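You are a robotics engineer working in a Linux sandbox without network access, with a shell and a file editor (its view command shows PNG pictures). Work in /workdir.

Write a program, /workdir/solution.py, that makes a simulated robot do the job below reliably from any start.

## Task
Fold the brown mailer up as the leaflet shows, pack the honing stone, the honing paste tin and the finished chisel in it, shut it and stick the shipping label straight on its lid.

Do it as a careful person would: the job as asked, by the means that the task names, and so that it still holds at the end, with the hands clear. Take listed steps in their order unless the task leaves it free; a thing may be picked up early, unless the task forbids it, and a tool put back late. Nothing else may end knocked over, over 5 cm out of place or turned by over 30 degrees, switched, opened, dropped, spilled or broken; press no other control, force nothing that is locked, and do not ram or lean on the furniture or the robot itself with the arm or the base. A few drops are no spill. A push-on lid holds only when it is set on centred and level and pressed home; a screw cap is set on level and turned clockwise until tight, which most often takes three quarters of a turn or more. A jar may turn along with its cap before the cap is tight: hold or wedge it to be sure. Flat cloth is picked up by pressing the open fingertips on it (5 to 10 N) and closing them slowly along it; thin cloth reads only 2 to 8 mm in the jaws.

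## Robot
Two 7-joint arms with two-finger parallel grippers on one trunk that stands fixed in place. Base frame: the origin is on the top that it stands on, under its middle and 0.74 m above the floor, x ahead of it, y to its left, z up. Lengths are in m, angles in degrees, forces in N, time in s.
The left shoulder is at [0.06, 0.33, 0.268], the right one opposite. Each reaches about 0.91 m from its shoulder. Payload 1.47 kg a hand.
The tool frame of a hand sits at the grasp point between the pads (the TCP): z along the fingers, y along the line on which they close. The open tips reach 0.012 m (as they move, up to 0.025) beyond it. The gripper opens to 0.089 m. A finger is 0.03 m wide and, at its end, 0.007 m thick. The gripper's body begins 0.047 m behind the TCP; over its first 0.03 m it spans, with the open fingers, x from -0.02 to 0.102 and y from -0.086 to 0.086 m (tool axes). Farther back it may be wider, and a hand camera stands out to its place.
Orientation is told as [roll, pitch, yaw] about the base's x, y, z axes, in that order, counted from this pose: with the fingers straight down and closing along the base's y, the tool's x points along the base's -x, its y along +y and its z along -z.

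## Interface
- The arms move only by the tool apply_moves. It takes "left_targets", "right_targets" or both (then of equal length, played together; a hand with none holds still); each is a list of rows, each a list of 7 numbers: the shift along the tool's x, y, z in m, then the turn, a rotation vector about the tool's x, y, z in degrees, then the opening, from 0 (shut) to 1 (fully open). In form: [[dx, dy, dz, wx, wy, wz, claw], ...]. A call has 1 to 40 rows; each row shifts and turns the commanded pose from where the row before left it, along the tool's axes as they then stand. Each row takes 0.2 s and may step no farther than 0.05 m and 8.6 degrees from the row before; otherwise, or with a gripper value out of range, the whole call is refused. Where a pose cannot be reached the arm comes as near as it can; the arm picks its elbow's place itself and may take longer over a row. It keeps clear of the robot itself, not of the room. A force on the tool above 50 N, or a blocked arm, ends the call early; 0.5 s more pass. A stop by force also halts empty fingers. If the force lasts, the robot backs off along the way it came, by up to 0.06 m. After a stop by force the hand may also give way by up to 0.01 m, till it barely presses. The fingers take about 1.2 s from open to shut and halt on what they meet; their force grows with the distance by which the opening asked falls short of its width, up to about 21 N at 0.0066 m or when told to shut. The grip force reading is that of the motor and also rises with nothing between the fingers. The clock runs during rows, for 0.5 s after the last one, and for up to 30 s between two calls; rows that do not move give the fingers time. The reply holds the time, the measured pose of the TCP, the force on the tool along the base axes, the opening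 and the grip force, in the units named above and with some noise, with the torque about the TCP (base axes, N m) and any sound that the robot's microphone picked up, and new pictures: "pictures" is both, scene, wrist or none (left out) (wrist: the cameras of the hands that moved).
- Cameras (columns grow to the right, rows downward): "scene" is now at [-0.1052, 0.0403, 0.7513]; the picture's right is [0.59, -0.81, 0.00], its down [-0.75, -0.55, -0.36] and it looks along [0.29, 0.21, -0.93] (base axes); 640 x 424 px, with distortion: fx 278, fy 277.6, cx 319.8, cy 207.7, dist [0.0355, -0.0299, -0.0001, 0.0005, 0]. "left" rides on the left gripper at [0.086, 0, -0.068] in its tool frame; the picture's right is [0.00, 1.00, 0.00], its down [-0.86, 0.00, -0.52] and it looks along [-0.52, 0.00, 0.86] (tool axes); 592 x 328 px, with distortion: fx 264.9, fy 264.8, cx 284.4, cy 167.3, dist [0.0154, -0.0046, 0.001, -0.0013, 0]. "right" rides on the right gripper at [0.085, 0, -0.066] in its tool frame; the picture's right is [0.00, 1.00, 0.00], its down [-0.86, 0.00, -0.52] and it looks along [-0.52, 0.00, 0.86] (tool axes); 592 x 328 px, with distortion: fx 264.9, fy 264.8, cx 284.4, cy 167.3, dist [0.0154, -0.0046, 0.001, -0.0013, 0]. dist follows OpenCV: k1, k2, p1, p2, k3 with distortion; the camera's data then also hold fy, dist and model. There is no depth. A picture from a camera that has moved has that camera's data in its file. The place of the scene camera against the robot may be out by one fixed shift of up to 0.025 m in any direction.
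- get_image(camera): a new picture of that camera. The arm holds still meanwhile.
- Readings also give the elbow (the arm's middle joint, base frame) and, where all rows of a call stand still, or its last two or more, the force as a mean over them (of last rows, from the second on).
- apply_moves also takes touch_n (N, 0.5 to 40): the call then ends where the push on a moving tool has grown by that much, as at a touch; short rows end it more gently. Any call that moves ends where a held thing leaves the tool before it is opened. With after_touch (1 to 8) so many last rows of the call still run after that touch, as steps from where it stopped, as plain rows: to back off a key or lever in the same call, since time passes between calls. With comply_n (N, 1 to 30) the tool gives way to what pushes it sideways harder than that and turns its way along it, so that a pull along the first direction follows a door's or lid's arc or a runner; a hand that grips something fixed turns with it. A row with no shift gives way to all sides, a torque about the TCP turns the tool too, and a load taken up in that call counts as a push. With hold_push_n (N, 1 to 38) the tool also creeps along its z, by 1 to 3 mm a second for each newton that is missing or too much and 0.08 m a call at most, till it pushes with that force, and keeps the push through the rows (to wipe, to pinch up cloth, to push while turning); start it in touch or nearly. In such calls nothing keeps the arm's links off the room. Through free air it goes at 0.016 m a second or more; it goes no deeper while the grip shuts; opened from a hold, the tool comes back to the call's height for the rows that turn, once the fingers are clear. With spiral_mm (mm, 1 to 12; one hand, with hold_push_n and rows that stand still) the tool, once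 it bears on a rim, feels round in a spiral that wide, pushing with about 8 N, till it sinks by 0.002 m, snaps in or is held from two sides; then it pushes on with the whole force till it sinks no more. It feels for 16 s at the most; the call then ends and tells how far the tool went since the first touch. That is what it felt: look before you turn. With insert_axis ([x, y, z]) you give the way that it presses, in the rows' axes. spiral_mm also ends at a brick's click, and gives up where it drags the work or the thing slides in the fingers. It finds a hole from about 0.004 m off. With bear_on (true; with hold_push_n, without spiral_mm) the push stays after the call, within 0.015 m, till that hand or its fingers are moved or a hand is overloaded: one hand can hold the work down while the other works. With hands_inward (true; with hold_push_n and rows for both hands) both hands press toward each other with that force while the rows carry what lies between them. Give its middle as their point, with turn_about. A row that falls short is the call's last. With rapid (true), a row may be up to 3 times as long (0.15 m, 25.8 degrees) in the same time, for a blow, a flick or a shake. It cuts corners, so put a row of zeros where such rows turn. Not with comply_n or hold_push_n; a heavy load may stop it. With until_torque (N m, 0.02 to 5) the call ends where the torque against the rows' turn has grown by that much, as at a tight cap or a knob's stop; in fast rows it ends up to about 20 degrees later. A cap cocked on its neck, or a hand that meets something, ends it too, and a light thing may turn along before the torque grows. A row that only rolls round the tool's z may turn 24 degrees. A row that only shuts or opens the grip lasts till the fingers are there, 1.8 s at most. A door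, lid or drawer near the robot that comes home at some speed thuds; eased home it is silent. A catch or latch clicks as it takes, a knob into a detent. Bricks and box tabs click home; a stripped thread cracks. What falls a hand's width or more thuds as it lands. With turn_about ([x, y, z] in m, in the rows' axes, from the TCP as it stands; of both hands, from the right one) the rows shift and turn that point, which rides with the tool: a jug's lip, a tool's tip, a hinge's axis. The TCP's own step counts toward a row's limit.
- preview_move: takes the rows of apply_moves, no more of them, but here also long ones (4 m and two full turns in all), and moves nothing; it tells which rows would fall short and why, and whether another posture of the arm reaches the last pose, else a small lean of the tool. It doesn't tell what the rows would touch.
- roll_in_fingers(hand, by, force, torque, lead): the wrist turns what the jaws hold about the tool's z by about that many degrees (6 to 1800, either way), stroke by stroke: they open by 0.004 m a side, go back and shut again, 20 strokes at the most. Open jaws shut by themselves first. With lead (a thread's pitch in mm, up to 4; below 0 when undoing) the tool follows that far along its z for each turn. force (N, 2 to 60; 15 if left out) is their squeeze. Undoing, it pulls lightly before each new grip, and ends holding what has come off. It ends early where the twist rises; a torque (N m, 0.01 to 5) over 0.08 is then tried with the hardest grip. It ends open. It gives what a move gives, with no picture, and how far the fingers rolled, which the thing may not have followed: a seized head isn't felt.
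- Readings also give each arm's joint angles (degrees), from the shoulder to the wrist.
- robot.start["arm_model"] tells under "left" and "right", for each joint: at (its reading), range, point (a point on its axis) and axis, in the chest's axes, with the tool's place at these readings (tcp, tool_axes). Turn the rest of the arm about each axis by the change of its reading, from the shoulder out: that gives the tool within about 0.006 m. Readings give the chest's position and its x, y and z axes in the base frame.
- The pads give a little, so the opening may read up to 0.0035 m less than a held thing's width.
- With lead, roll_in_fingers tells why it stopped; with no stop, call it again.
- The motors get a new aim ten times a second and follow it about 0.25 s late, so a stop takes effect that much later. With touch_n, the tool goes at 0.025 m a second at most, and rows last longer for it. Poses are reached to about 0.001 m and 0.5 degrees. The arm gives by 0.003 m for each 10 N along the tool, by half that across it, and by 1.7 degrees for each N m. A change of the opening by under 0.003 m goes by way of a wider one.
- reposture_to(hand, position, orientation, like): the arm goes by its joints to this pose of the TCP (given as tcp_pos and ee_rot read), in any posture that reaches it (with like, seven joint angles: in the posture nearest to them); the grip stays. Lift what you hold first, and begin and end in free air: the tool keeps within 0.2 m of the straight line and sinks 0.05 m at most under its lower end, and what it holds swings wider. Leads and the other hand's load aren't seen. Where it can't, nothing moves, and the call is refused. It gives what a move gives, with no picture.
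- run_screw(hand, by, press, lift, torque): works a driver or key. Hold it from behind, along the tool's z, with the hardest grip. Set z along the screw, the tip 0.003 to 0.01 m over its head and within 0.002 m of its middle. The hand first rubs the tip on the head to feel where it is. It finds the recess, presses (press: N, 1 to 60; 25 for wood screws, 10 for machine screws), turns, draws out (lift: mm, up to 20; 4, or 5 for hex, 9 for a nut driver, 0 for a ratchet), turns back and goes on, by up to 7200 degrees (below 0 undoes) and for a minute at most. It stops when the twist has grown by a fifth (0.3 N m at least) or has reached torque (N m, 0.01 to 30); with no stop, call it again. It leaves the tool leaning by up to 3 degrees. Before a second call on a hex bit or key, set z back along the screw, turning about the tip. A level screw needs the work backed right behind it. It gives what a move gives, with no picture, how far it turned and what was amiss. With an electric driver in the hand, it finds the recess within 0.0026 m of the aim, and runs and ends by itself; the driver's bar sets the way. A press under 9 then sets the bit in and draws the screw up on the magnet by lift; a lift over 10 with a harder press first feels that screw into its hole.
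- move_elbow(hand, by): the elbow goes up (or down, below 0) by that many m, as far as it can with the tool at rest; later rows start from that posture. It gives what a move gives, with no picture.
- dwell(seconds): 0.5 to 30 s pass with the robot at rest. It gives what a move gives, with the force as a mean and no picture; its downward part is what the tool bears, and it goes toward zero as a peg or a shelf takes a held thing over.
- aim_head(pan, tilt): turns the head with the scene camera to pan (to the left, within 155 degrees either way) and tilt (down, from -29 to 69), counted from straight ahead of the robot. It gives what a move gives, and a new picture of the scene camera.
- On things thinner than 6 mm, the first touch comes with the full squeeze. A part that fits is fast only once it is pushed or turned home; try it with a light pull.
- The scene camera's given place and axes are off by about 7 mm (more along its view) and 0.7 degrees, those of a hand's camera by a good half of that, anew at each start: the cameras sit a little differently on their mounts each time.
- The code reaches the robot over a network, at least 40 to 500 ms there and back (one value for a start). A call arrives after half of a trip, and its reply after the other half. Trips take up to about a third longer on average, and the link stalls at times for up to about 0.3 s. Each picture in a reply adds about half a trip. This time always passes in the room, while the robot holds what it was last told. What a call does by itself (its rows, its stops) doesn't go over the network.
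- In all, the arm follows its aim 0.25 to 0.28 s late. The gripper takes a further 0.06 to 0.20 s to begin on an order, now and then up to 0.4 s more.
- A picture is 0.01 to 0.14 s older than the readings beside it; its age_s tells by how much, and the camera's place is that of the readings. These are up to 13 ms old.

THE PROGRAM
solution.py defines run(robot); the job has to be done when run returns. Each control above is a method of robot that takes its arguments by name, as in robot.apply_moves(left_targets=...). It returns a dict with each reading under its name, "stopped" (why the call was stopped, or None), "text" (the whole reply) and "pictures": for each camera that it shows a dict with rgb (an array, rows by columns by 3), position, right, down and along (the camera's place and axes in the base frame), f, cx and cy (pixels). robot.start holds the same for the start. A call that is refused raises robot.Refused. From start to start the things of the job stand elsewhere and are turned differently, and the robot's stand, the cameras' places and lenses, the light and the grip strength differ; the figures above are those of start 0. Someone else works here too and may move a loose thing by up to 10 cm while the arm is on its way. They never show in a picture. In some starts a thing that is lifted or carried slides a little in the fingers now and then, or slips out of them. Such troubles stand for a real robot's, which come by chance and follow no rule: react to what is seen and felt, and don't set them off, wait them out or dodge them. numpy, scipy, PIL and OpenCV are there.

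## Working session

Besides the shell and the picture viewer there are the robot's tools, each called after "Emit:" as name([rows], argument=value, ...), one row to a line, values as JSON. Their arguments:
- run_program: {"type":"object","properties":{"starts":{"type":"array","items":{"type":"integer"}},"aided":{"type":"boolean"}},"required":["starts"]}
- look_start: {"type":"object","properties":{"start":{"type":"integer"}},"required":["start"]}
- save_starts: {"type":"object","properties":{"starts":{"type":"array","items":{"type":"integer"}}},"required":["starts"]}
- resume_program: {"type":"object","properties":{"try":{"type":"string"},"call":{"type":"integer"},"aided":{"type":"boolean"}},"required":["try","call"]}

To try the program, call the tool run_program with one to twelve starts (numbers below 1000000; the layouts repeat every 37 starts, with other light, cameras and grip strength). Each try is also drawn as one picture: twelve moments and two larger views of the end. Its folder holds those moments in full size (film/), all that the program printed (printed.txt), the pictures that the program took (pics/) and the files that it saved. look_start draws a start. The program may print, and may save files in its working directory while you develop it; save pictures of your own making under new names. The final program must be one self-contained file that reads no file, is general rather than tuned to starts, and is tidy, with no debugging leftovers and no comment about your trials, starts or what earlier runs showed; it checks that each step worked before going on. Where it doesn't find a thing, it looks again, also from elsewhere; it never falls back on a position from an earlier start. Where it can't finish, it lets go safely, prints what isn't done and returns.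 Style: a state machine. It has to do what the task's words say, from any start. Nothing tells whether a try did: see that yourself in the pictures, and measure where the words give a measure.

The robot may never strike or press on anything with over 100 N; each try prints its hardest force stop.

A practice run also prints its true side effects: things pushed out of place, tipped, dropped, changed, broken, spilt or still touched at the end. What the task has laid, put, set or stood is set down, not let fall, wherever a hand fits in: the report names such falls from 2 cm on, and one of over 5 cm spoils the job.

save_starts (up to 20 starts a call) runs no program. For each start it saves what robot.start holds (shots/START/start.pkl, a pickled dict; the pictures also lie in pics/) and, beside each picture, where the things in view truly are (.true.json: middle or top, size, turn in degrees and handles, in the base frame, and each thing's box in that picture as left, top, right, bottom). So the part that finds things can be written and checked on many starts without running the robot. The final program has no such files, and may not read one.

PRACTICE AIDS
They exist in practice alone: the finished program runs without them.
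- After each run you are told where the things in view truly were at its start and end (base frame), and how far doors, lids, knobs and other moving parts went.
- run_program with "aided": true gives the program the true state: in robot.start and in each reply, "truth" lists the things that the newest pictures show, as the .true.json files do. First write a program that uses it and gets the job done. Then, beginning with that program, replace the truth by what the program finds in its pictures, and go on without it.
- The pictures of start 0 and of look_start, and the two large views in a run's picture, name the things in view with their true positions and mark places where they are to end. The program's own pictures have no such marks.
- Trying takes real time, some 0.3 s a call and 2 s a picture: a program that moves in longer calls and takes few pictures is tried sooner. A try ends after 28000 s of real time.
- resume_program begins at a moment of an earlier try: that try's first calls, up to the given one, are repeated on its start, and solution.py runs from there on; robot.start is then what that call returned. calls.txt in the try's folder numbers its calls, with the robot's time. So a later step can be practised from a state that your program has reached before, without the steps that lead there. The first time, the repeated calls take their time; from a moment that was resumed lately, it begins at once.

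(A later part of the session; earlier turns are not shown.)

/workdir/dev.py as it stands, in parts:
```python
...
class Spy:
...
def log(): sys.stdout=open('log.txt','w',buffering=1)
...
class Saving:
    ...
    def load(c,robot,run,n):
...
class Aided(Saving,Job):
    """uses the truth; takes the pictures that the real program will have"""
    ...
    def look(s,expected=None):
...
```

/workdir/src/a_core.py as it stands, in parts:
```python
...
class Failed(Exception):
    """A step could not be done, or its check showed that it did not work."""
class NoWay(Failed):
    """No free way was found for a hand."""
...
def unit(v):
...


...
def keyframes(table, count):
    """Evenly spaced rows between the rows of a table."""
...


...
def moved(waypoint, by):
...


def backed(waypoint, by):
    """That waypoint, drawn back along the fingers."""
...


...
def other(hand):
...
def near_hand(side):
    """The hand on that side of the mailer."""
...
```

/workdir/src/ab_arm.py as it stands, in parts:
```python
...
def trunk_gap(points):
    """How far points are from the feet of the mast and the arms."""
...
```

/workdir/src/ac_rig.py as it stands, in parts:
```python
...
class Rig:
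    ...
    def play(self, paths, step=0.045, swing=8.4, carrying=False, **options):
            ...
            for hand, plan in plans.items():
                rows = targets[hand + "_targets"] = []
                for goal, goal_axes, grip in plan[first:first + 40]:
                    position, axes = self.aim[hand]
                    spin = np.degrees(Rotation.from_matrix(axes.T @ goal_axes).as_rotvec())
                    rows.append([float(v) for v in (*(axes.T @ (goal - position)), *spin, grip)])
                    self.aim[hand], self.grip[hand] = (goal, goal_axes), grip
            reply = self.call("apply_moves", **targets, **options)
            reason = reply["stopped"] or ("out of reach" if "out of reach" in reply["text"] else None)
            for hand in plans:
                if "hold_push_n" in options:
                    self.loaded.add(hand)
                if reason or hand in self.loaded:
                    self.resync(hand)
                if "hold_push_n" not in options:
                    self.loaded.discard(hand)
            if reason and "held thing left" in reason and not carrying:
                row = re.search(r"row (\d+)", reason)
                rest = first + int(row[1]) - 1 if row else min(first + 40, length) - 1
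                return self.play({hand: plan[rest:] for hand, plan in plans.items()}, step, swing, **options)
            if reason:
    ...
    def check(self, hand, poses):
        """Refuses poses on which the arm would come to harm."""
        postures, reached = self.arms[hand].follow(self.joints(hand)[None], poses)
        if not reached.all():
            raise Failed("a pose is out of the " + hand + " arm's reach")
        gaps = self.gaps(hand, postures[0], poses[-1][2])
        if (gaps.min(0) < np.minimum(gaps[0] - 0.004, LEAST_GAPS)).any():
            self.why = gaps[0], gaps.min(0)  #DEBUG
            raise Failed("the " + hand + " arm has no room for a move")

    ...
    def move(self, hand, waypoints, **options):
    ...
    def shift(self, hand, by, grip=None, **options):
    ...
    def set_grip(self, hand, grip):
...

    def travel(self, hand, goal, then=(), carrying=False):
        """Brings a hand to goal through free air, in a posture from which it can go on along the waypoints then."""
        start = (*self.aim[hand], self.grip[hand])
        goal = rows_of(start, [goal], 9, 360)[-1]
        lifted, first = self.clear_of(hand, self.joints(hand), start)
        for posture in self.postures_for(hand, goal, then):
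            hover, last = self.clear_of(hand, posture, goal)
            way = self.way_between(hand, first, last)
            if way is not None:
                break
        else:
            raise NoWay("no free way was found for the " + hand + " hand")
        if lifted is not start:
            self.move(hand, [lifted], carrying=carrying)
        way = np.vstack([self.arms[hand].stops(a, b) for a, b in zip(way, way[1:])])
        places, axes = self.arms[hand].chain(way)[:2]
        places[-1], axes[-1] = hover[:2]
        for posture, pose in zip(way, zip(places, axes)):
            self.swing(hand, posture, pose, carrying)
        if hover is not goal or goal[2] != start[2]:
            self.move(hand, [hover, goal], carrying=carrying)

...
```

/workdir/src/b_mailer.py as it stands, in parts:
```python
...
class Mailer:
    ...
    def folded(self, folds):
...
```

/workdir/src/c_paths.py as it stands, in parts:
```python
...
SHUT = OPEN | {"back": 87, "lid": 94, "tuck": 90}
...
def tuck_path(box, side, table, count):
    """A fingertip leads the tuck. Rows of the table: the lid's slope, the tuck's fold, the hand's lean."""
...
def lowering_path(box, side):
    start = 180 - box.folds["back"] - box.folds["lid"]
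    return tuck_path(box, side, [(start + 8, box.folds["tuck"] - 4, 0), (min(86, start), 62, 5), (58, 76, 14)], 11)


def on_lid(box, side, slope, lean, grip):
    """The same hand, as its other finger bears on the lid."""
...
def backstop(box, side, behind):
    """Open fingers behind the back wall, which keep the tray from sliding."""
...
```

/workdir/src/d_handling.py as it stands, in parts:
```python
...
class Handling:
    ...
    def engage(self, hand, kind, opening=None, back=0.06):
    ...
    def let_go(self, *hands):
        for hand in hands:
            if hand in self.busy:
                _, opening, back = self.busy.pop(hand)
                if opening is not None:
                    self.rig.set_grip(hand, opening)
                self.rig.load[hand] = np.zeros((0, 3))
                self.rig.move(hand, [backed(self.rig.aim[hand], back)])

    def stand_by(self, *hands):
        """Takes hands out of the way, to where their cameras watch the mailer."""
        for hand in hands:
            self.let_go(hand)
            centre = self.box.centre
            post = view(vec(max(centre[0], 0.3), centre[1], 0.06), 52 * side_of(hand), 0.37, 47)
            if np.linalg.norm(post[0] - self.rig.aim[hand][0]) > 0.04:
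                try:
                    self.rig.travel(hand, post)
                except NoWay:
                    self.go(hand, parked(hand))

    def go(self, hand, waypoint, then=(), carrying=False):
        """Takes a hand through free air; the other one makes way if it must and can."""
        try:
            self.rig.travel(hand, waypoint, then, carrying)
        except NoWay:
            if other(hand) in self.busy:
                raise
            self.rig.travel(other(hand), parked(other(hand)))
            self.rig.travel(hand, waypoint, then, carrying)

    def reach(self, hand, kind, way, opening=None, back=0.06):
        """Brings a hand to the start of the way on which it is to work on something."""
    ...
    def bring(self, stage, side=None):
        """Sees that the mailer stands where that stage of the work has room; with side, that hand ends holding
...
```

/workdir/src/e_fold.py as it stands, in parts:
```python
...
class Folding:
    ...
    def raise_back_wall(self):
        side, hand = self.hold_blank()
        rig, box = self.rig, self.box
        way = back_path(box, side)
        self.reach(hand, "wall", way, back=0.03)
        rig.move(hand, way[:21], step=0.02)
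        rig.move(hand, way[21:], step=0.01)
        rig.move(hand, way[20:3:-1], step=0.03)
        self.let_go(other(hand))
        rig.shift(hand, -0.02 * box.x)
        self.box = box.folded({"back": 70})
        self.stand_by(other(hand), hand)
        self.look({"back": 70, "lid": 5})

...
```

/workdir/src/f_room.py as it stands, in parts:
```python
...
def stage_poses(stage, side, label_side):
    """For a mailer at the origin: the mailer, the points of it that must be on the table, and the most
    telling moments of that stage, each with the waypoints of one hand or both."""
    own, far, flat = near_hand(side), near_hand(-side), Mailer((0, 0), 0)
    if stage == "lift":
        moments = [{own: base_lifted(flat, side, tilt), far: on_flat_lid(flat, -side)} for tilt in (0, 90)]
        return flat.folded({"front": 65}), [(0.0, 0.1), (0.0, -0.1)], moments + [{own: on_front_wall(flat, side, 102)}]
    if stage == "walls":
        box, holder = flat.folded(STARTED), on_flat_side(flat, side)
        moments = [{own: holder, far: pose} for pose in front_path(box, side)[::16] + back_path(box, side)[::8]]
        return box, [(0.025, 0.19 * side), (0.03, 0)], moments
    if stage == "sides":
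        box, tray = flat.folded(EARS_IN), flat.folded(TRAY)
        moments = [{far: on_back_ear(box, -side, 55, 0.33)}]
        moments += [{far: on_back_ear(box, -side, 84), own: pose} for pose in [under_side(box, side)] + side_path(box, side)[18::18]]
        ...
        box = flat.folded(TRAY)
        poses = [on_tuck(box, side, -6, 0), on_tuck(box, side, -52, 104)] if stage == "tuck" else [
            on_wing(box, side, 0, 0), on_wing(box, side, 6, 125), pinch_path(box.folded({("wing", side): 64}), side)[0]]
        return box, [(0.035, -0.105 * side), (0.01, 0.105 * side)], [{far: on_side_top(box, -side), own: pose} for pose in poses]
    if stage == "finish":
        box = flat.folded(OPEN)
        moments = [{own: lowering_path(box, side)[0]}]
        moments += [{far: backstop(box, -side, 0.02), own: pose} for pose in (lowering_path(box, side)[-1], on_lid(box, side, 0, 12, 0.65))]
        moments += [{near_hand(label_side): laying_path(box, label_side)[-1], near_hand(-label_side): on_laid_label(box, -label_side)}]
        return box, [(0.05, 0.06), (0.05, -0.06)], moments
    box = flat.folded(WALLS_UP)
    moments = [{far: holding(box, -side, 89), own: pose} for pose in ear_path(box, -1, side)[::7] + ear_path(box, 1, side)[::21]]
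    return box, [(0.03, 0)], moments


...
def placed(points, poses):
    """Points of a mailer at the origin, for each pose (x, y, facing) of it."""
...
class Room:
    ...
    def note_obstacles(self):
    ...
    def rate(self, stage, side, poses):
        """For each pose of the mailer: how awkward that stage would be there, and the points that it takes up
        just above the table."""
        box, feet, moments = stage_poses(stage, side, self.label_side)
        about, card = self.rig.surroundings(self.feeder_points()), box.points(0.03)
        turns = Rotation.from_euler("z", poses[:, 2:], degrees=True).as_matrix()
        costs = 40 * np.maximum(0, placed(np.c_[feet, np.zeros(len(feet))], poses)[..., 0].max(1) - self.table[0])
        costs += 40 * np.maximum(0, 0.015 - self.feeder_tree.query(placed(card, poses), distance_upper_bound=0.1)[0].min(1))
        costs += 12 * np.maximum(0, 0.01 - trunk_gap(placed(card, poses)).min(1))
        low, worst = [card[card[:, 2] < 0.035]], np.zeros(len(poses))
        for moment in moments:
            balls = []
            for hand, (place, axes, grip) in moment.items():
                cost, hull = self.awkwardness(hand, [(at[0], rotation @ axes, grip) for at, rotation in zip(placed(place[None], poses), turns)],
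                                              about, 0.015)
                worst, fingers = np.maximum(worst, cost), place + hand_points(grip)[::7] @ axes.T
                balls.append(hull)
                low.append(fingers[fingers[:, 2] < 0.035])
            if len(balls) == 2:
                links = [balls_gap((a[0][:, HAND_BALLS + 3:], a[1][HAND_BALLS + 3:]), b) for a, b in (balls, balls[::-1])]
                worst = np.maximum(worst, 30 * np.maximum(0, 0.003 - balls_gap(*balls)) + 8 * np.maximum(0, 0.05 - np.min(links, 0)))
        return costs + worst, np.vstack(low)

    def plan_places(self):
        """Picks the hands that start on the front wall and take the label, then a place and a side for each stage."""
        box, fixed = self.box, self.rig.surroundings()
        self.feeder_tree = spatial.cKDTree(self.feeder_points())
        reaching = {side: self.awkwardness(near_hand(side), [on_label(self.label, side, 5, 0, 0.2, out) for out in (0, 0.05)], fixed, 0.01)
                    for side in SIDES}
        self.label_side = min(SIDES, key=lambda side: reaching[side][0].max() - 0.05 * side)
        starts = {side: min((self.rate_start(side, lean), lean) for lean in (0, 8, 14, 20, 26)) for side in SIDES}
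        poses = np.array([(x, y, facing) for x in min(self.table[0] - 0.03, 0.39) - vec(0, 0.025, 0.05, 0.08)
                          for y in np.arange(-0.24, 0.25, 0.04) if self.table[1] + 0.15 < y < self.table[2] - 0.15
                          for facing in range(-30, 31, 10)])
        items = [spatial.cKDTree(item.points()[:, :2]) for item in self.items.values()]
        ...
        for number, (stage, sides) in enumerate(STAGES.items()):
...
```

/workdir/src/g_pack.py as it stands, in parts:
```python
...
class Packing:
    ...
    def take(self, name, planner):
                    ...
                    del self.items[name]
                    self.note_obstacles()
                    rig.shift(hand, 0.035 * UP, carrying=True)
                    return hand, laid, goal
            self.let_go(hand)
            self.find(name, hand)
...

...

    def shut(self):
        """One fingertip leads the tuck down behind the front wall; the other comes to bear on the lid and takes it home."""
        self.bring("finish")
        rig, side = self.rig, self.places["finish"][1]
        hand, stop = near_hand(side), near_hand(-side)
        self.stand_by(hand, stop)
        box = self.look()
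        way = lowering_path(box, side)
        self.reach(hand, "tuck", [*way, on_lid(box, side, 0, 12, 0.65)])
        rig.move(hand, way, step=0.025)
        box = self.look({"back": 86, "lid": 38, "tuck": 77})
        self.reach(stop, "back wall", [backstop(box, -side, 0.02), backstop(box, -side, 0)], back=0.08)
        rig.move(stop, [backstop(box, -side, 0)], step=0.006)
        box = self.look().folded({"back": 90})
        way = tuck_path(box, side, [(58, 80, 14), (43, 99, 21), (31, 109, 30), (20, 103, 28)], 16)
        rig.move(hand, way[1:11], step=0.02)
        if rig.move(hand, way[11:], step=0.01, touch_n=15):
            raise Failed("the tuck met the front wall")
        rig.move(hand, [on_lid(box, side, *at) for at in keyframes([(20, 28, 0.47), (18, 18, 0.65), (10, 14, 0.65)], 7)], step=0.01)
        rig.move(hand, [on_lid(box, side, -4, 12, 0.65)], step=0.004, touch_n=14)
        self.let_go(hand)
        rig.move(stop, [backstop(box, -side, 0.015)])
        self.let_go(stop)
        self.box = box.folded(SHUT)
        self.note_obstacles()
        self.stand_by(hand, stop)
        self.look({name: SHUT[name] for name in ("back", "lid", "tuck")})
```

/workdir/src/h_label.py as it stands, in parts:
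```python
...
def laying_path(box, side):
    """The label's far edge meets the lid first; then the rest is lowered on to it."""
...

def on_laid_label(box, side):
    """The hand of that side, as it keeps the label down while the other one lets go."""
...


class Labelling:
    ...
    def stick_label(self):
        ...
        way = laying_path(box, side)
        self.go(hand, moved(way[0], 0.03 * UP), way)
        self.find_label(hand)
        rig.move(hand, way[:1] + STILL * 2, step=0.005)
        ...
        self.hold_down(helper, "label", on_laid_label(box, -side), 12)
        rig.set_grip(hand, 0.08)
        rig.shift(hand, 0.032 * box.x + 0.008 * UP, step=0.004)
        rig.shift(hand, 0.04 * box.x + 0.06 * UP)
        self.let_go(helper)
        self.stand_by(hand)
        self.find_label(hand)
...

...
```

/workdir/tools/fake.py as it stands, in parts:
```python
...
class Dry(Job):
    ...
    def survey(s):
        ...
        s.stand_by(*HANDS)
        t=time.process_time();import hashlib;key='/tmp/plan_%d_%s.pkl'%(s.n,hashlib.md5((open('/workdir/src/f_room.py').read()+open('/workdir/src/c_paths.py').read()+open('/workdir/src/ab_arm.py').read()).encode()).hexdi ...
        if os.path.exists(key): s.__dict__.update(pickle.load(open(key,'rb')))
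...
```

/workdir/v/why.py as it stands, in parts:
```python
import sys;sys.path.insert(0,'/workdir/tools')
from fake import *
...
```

```bash
cd /workdir; cat tools/sub.py; cat > /tmp/e1.py <<'EOF'
import sys;sys.path.insert(0,'/workdir/tools')
from sub import sub
sub('src/ac_rig.py','''            reason = reply["stopped"] or ("out of reach" if "out of reach" in reply["text"] else None)
            for hand in plans:
                if "hold_push_n" in options:
                    self.loaded.add(hand)
                if reason or hand in self.loaded:''','''            short = np.array(re.findall(r"short by ([\\d.]+) m and ([\\d.]+) degrees", reply["text"]), float).reshape(-1, 2)
            reason = reply["stopped"] or ("out of reach" if (short > (0.006, 6)).any() else None)
            for hand in plans:
                if "hold_push_n" in options:
                    self.loaded.add(hand)
                if reason or len(short) or hand in self.loaded:''')
sub('src/f_room.py','''[(0.0, 0.1), (0.0, -0.1)], moments + [{own''','''[(-0.04, 0.1), (-0.04, -0.1)], moments + [{own''')
sub('src/f_room.py','''costs += 12 * np.maximum(0, 0.01 - trunk_gap(placed(card, poses)).min(1))''','''costs += 40 * np.maximum(0, 0.012 - trunk_gap(placed(card, poses)).min(1))''')
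sub('src/f_room.py','''        poses = np.array([(x, y, facing) for x in min(self.table[0] - 0.03, 0.39) - vec(0, 0.025, 0.05, 0.08)
''','''        ahead = min(self.table[0] - 0.03, 0.39)
        poses = np.array([(x, y, facing) for x in {max(ahead, 0.365), ahead, ahead - 0.025, ahead - 0.05, ahead - 0.08}
''')
sub('src/d_handling.py','''                self.rig.load[hand] = np.zeros((0, 3))
                self.rig.move(hand, [backed(self.rig.aim[hand], back)])
''','''                self.rig.load[hand] = np.zeros((0, 3))
                self.rig.withdraw(hand, back)
''')
sub('src/d_handling.py','''                try:
                    self.rig.travel(hand, post)
''','''                try:
                    self.note_obstacles()
                    self.rig.travel(hand, post)
''')
sub('src/d_handling.py','''        try:
            self.rig.travel(hand, waypoint, then, carrying)
''','''        self.note_obstacles()
        try:
            self.rig.travel(hand, waypoint, then, carrying)
''')
sub('src/ac_rig.py','''    def travel(self, hand, goal''','''    def withdraw(self, hand, by):
        """Draws a hand back along its fingers, or as nearly so as the arm can."""
        back = -self.aim[hand][1][:, 2]
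        for direction, part in ((back, 1), (back + UP, 1), (UP, 1), (back, 0.5), (UP, 0.5)):
            try:
                return self.shift(hand, part * by * unit(direction))
            except NoWay:
                continue
        return None

    def travel(self, hand, goal''')
sub('src/ac_rig.py','''            raise Failed("a pose is out of the " + hand + " arm's reach")''','''            raise NoWay("a pose is out of the " + hand + " arm's reach")''')
sub('src/ac_rig.py','''            raise Failed("the " + hand + " arm has no room for a move")''','''            raise NoWay("the " + hand + " arm has no room for a move")''')
sub('src/e_fold.py','''        self.box = box.folded({"back": 70})
        self.stand_by(other(hand), hand)
        self.look({"back": 70, "lid": 5})''','''        self.box = box.folded({"back": 69, "lid": 11})
        self.stand_by(other(hand), hand)
        self.look({"back": 69, "lid": 11})''')
EOF
python3 /tmp/e1.py; python3 v/why.py 2 -q 2>&1 | tail -20; cat v/why.py
```

```text
def sub(f,a,b,n=1):
    f='/workdir/'+f
    s=open(f).read(); assert a in s,(f,a); open(f,'w').write(s.replace(a,b) if n==0 else s.replace(a,b,n))
    ok 2 626s robot, 88s cpu, swings 96 []
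import sys;sys.path.insert(0,'/workdir/tools')
from fake import *
import fake
def travel(s,hand,goal,then=(),carrying=False):
    try: return OLD(s,hand,goal,then,carrying)
    except NoWay:
        arm=s.arms[hand];goal=rows_of((*s.aim[hand],s.grip[hand]),[goal],9,360)[-1]
        print('FAIL',[f.name for f in traceback.extract_stack()][-5:-1],hand,'from',s.aim[hand][0],np.degrees(s.joints(hand)).round(),'to',goal[0],goal[1][:,2],'other',s.aim[other(hand)][0],np.degrees(s.joints(other(hand))).round(),'fit',len(s.postures_for(hand,goal,then)))
        sw=vec(0,25,-25);j,off=arm.natural(np.tile(goal[0],(3,1)),np.tile(goal[1],(3,1,1)),sw);P,ok=arm.follow(j,[goal]+rows_of(goal,then,.06,15))
        for k in range(3):
            g=s.gaps(hand,P[k,1:],goal[2]);print('    ',np.degrees(P[k,1]).round(),np.degrees(P[k,-1]).round(),off[k].round(3),ok[k].sum(),len(g),g.min(0).round(3),g.argmin(0))
        raise
OLD=Rig.travel;Rig.travel=travel
import multiprocessing as mp
with mp.Pool(2) as p: p.map(one,[int(a) for a in sys.argv[1:] if a[0]!='-'],1)
```

```bash
cd /workdir; cat > /tmp/e2.py <<'EOF'
import sys;sys.path.insert(0,'/workdir/tools')
from sub import sub
sub('src/c_paths.py','''    start = 180 - box.folds["back"] - box.folds["lid"]
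    return tuck_path(box, side, [(start + 8, box.folds["tuck"] - 4, 0), (min(86, start), 62, 5), (58, 76, 14)], 11)
''','''    rest, tuck = 180 - box.folds["back"] - box.folds["lid"], box.folds["tuck"]
    return tuck_path(box, side, [(rest + 6, tuck - 8, 0), (min(86, rest - 8), tuck + 10, 5), (min(58, rest - 12), 76, 14)], 11)


def entering_path(box, side, spare):
    """On from there till the tuck's edge is behind the front wall, with the finger by spare farther in than it need be."""
    slope = 180 - box.folds["back"] - box.folds["lid"]
    way = tuck_path(box.folded({"back": 90}), side, [(slope + 1, 80, 14), (min(43, slope + 1), 99, 21), (31, 109, 30), (20, 103, 28)], 16)
    return [moved(pose, -spare * part * box.x) for pose, part in zip(way, np.interp(range(16), (0, 8, 12, 15), (0, 1, 1, 0.4)))]
''')
s=open('src/g_pack.py').read()
a=s.index('    def shut(self)')
s=s[:a]+'''    def shut(self):
        """One fingertip leads the tuck down behind the front wall; the other comes to bear on the lid and takes it home."""
        if self.box.folds["lid"] < 10:
            self.bring("finish")
        rig, side = self.rig, self.places["finish"][1]
        hand, stop = near_hand(side), near_hand(-side)
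        self.stand_by(hand, stop)
        box = self.look()
        way = lowering_path(box, side)
        self.reach(hand, "tuck", [*way, on_lid(box, side, 0, 12, 0.65)])
        rig.move(hand, way, step=0.025)
        lowered = {"back": 86, "lid": max(38, box.folds["lid"] + 12), "tuck": 76}
        box = self.look(lowered)
        self.reach(stop, "back wall", [backstop(box, -side, 0.02), backstop(box, -side, 0)], back=0.08)
        rig.move(stop, [backstop(box, -side, 0)], step=0.006)
        box = self.look()
        for spare in (0.004, 0.007, 0.01):
            way = entering_path(box.folded(lowered), side, spare)
            rig.move(hand, way[1 if spare < 0.005 else 8:11], step=0.02)
            if not rig.move(hand, way[11:], step=0.01, touch_n=8):
                break
        else:
            rig.move(hand, way[10::-1] + lowering_path(box, side)[:1], step=0.02)
            raise Failed("the tuck met the front wall")
        rig.move(hand, [on_lid(box, side, *at) for at in keyframes([(20, 28, 0.47), (18, 18, 0.65), (10, 14, 0.65)], 7)], step=0.01)
        rig.move(hand, [on_lid(box, side, -4, 12, 0.65)], step=0.004, touch_n=14)
        self.let_go(hand)
        rig.move(stop, [backstop(box, -side, 0.015)])
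        self.box = box.folded(SHUT)
        self.stand_by(stop, hand)
        self.look({name: SHUT[name] for name in ("back", "lid", "tuck")})
'''
open('src/g_pack.py','w').write(s)
sub('src/h_label.py','''        self.go(hand, moved(way[0], 0.03 * UP), way)
''','''        self.go(hand, moved(way[0], 0.03 * UP), way + [off_label(box, side)])
''')
sub('src/h_label.py','''        rig.set_grip(hand, 0.08)
        rig.shift(hand, 0.032 * box.x + 0.008 * UP, step=0.004)
        rig.shift(hand, 0.04 * box.x + 0.06 * UP)
        self.let_go(helper)
''','''        rig.set_grip(hand, 0.08)
        rig.move(hand, [off_label(box, side)], step=0.004)
        self.engage(hand, "air")
        self.let_go(hand, helper)
''')
sub('src/h_label.py','''def on_laid_label(''','''def off_label(box, side):
    return moved(laying_path(box, side)[-1], 0.032 * box.x + 0.008 * UP)[:2] + (0.08,)


def on_laid_label(''')
sub('src/f_room.py','''near_hand(label_side): laying_path(box, label_side)[-1], near_hand(-label_side): on_laid_label(box, -label_side)}]''','''near_hand(label_side): pose, near_hand(-label_side): on_laid_label(box, -label_side)}
                    for pose in (laying_path(box, label_side)[-1], off_label(box, label_side))]''')
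EOF
python3 /tmp/e2.py
cat > solution.py <<'EOF'
import sys; sys.path.insert(0,'/workdir')
from dev import *
def run(robot):
    log(); Aided.load(Spy(robot),'067_start33',426).run()
EOF
(python3 v/why.py $(seq 0 36) > /tmp/fake_all.txt 2>&1 &) ; echo
```

```text
(no output)
```

Emit:
resume_program(try="067_start33", call=426, aided=true)

```text
start 33: the program ran to its end; ended at 733 s after 99 calls; force stops 0; side effects: none; picture: runs/068_start33/film.png
truly, at the start (base frame, m): brown mailer middle [0.321, 0.116, 0.002], turned 90.0 degrees; honing stone middle [0.418, -0.334, 0.009], turned -102.0 degrees; brown mailer inside top [0.317, 0.116, 0.003], turned 90.0 degrees; honing paste tin middle [0.411, -0.218, 0.009], turned -25.0 degrees; finished chisel middle [0.256, -0.209, 0.01], turned -154.0 degrees; shipping label middle [0.162, 0.565, 0.075], turned 71.0 degrees; brown mailer right front ear middle [0.412, 0.248, 0.002], turned to -0.0 degrees (shut 90.0, open 0.0); brown mailer right outer wall middle [0.321, 0.256, 0.002], turned to 0.0 degrees (shut 90.0, open 0.0); brown mailer right wall top middle [0.321, 0.29, 0.002], turned to 0.0 degrees (shut 90.0, open 0.0); brown mailer left inner wall middle [0.32, -0.094, 0.002], turned to 0.0 degrees (shut 90.0, open 0.0); brown mailer right inner wall middle [0.321, 0.325, 0.002], turned to 0.0 degrees (shut 90.0, open 0.0); brown mailer front wall middle [0.413, 0.115, 0.002], turned to 0.0 degrees (shut 90.0, open 0.0); brown mailer left wall top middle [0.32, -0.059, 0.002], turned to 0.0 degrees (shut 90.0, open 0.0); brown mailer left front ear middle [0.412, -0.017, 0.002], turned to -0.0 degrees (shut 90.0, open 0.0); brown mailer right back ear middle [0.229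, 0.248, 0.002], turned to 0.0 degrees (shut 90.0, open 0.0); brown mailer left outer wall middle [0.32, -0.024, 0.002], turned to 0.0 degrees (shut 90.0, open 0.0)
truly, at the end (base frame, m): shipping label middle [0.369, 0.188, 0.064], turned 90.0 degrees; brown mailer left wall top middle [0.375, 0.056, 0.065], turned to 82.3 degrees (shut 90.0, open 0.0); brown mailer right wall top middle [0.372, 0.266, 0.065], turned to 81.5 degrees (shut 90.0, open 0.0); brown mailer left front ear middle [0.41, 0.057, 0.033], turned to 89.5 degrees (shut 90.0, open 0.0); brown mailer right front ear middle [0.407, 0.267, 0.033], turned to 89.5 degrees (shut 90.0, open 0.0); brown mailer left lid wing middle [0.369, 0.064, 0.039], turned to 89.1 degrees (shut 90.0, open 0.0); brown mailer left inner wall middle [0.375, 0.06, 0.034], turned to 96.9 degrees (shut 90.0, open 0.0); brown mailer left outer wall middle [0.375, 0.053, 0.033], turned to 89.6 degrees (shut 90.0, open 0.0); brown mailer right lid wing middle [0.367, 0.259, 0.039], turned to 89.1 degrees (shut 90.0, open 0.0); brown mailer right inner wall middle [0.372, 0.263, 0.035], turned to 97.8 degrees (shut 90.0, open 0.0); brown mailer right outer wall middle [0.372, 0.27, 0.033], turned to 89.6 degrees (shut 90.0, open 0.0); brown mailer lid middle [0.368, 0.161, 0.062], turned to 95.5 degrees (shut 90.0, open 0.0); brown mailer front wall middle [0.436, 0.162, 0.033], turned to 88.0 degrees (shut 90.0, open 0.0); brown mailer tuck flap middle [0.43, 0.162, 0.032], turned to 83.6 degrees (shut 90.0, open 0.0); brown mailer back wall middle [0.31, 0.16, 0.033], turned to 86.7 degrees (shut 90.0, open 0.0)
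truly, parts that move: brown mailer right front ear turns from 90 (shut) to 0 (open) degrees: -0 at the start, -67.8 to 165.9 on the way, 89.5 at the end; brown mailer right outer wall turns from 90 (shut) to 0 (open) degrees: 0 at the start, 0 to 90.4 on the way, 89.6 at the end; brown mailer right wall top turns from 90 (shut) to 0 (open) degrees: 0 at the start, 0 to 86.8 on the way, 81.5 at the end; brown mailer left inner wall turns from 90 (shut) to 0 (open) degrees: 0 at the start, 0 to 109.3 on the way, 96.9 at the end; brown mailer right inner wall turns from 90 (shut) to 0 (open) degrees: 0 at the start, 0 to 109.6 on the way, 97.8 at the end; brown mailer front wall turns from 90 (shut) to 0 (open) degrees: 0 at the start, 0 to 161.6 on the way, 88 at the end; brown mailer left wall top turns from 90 (shut) to 0 (open) degrees: 0 at the start, -0.6 to 91.5 on the way, 82.3 at the end; brown mailer left front ear turns from 90 (shut) to 0 (open) degrees: -0 at the start, -67.8 to 166.1 on the way, 89.5 at the end
```

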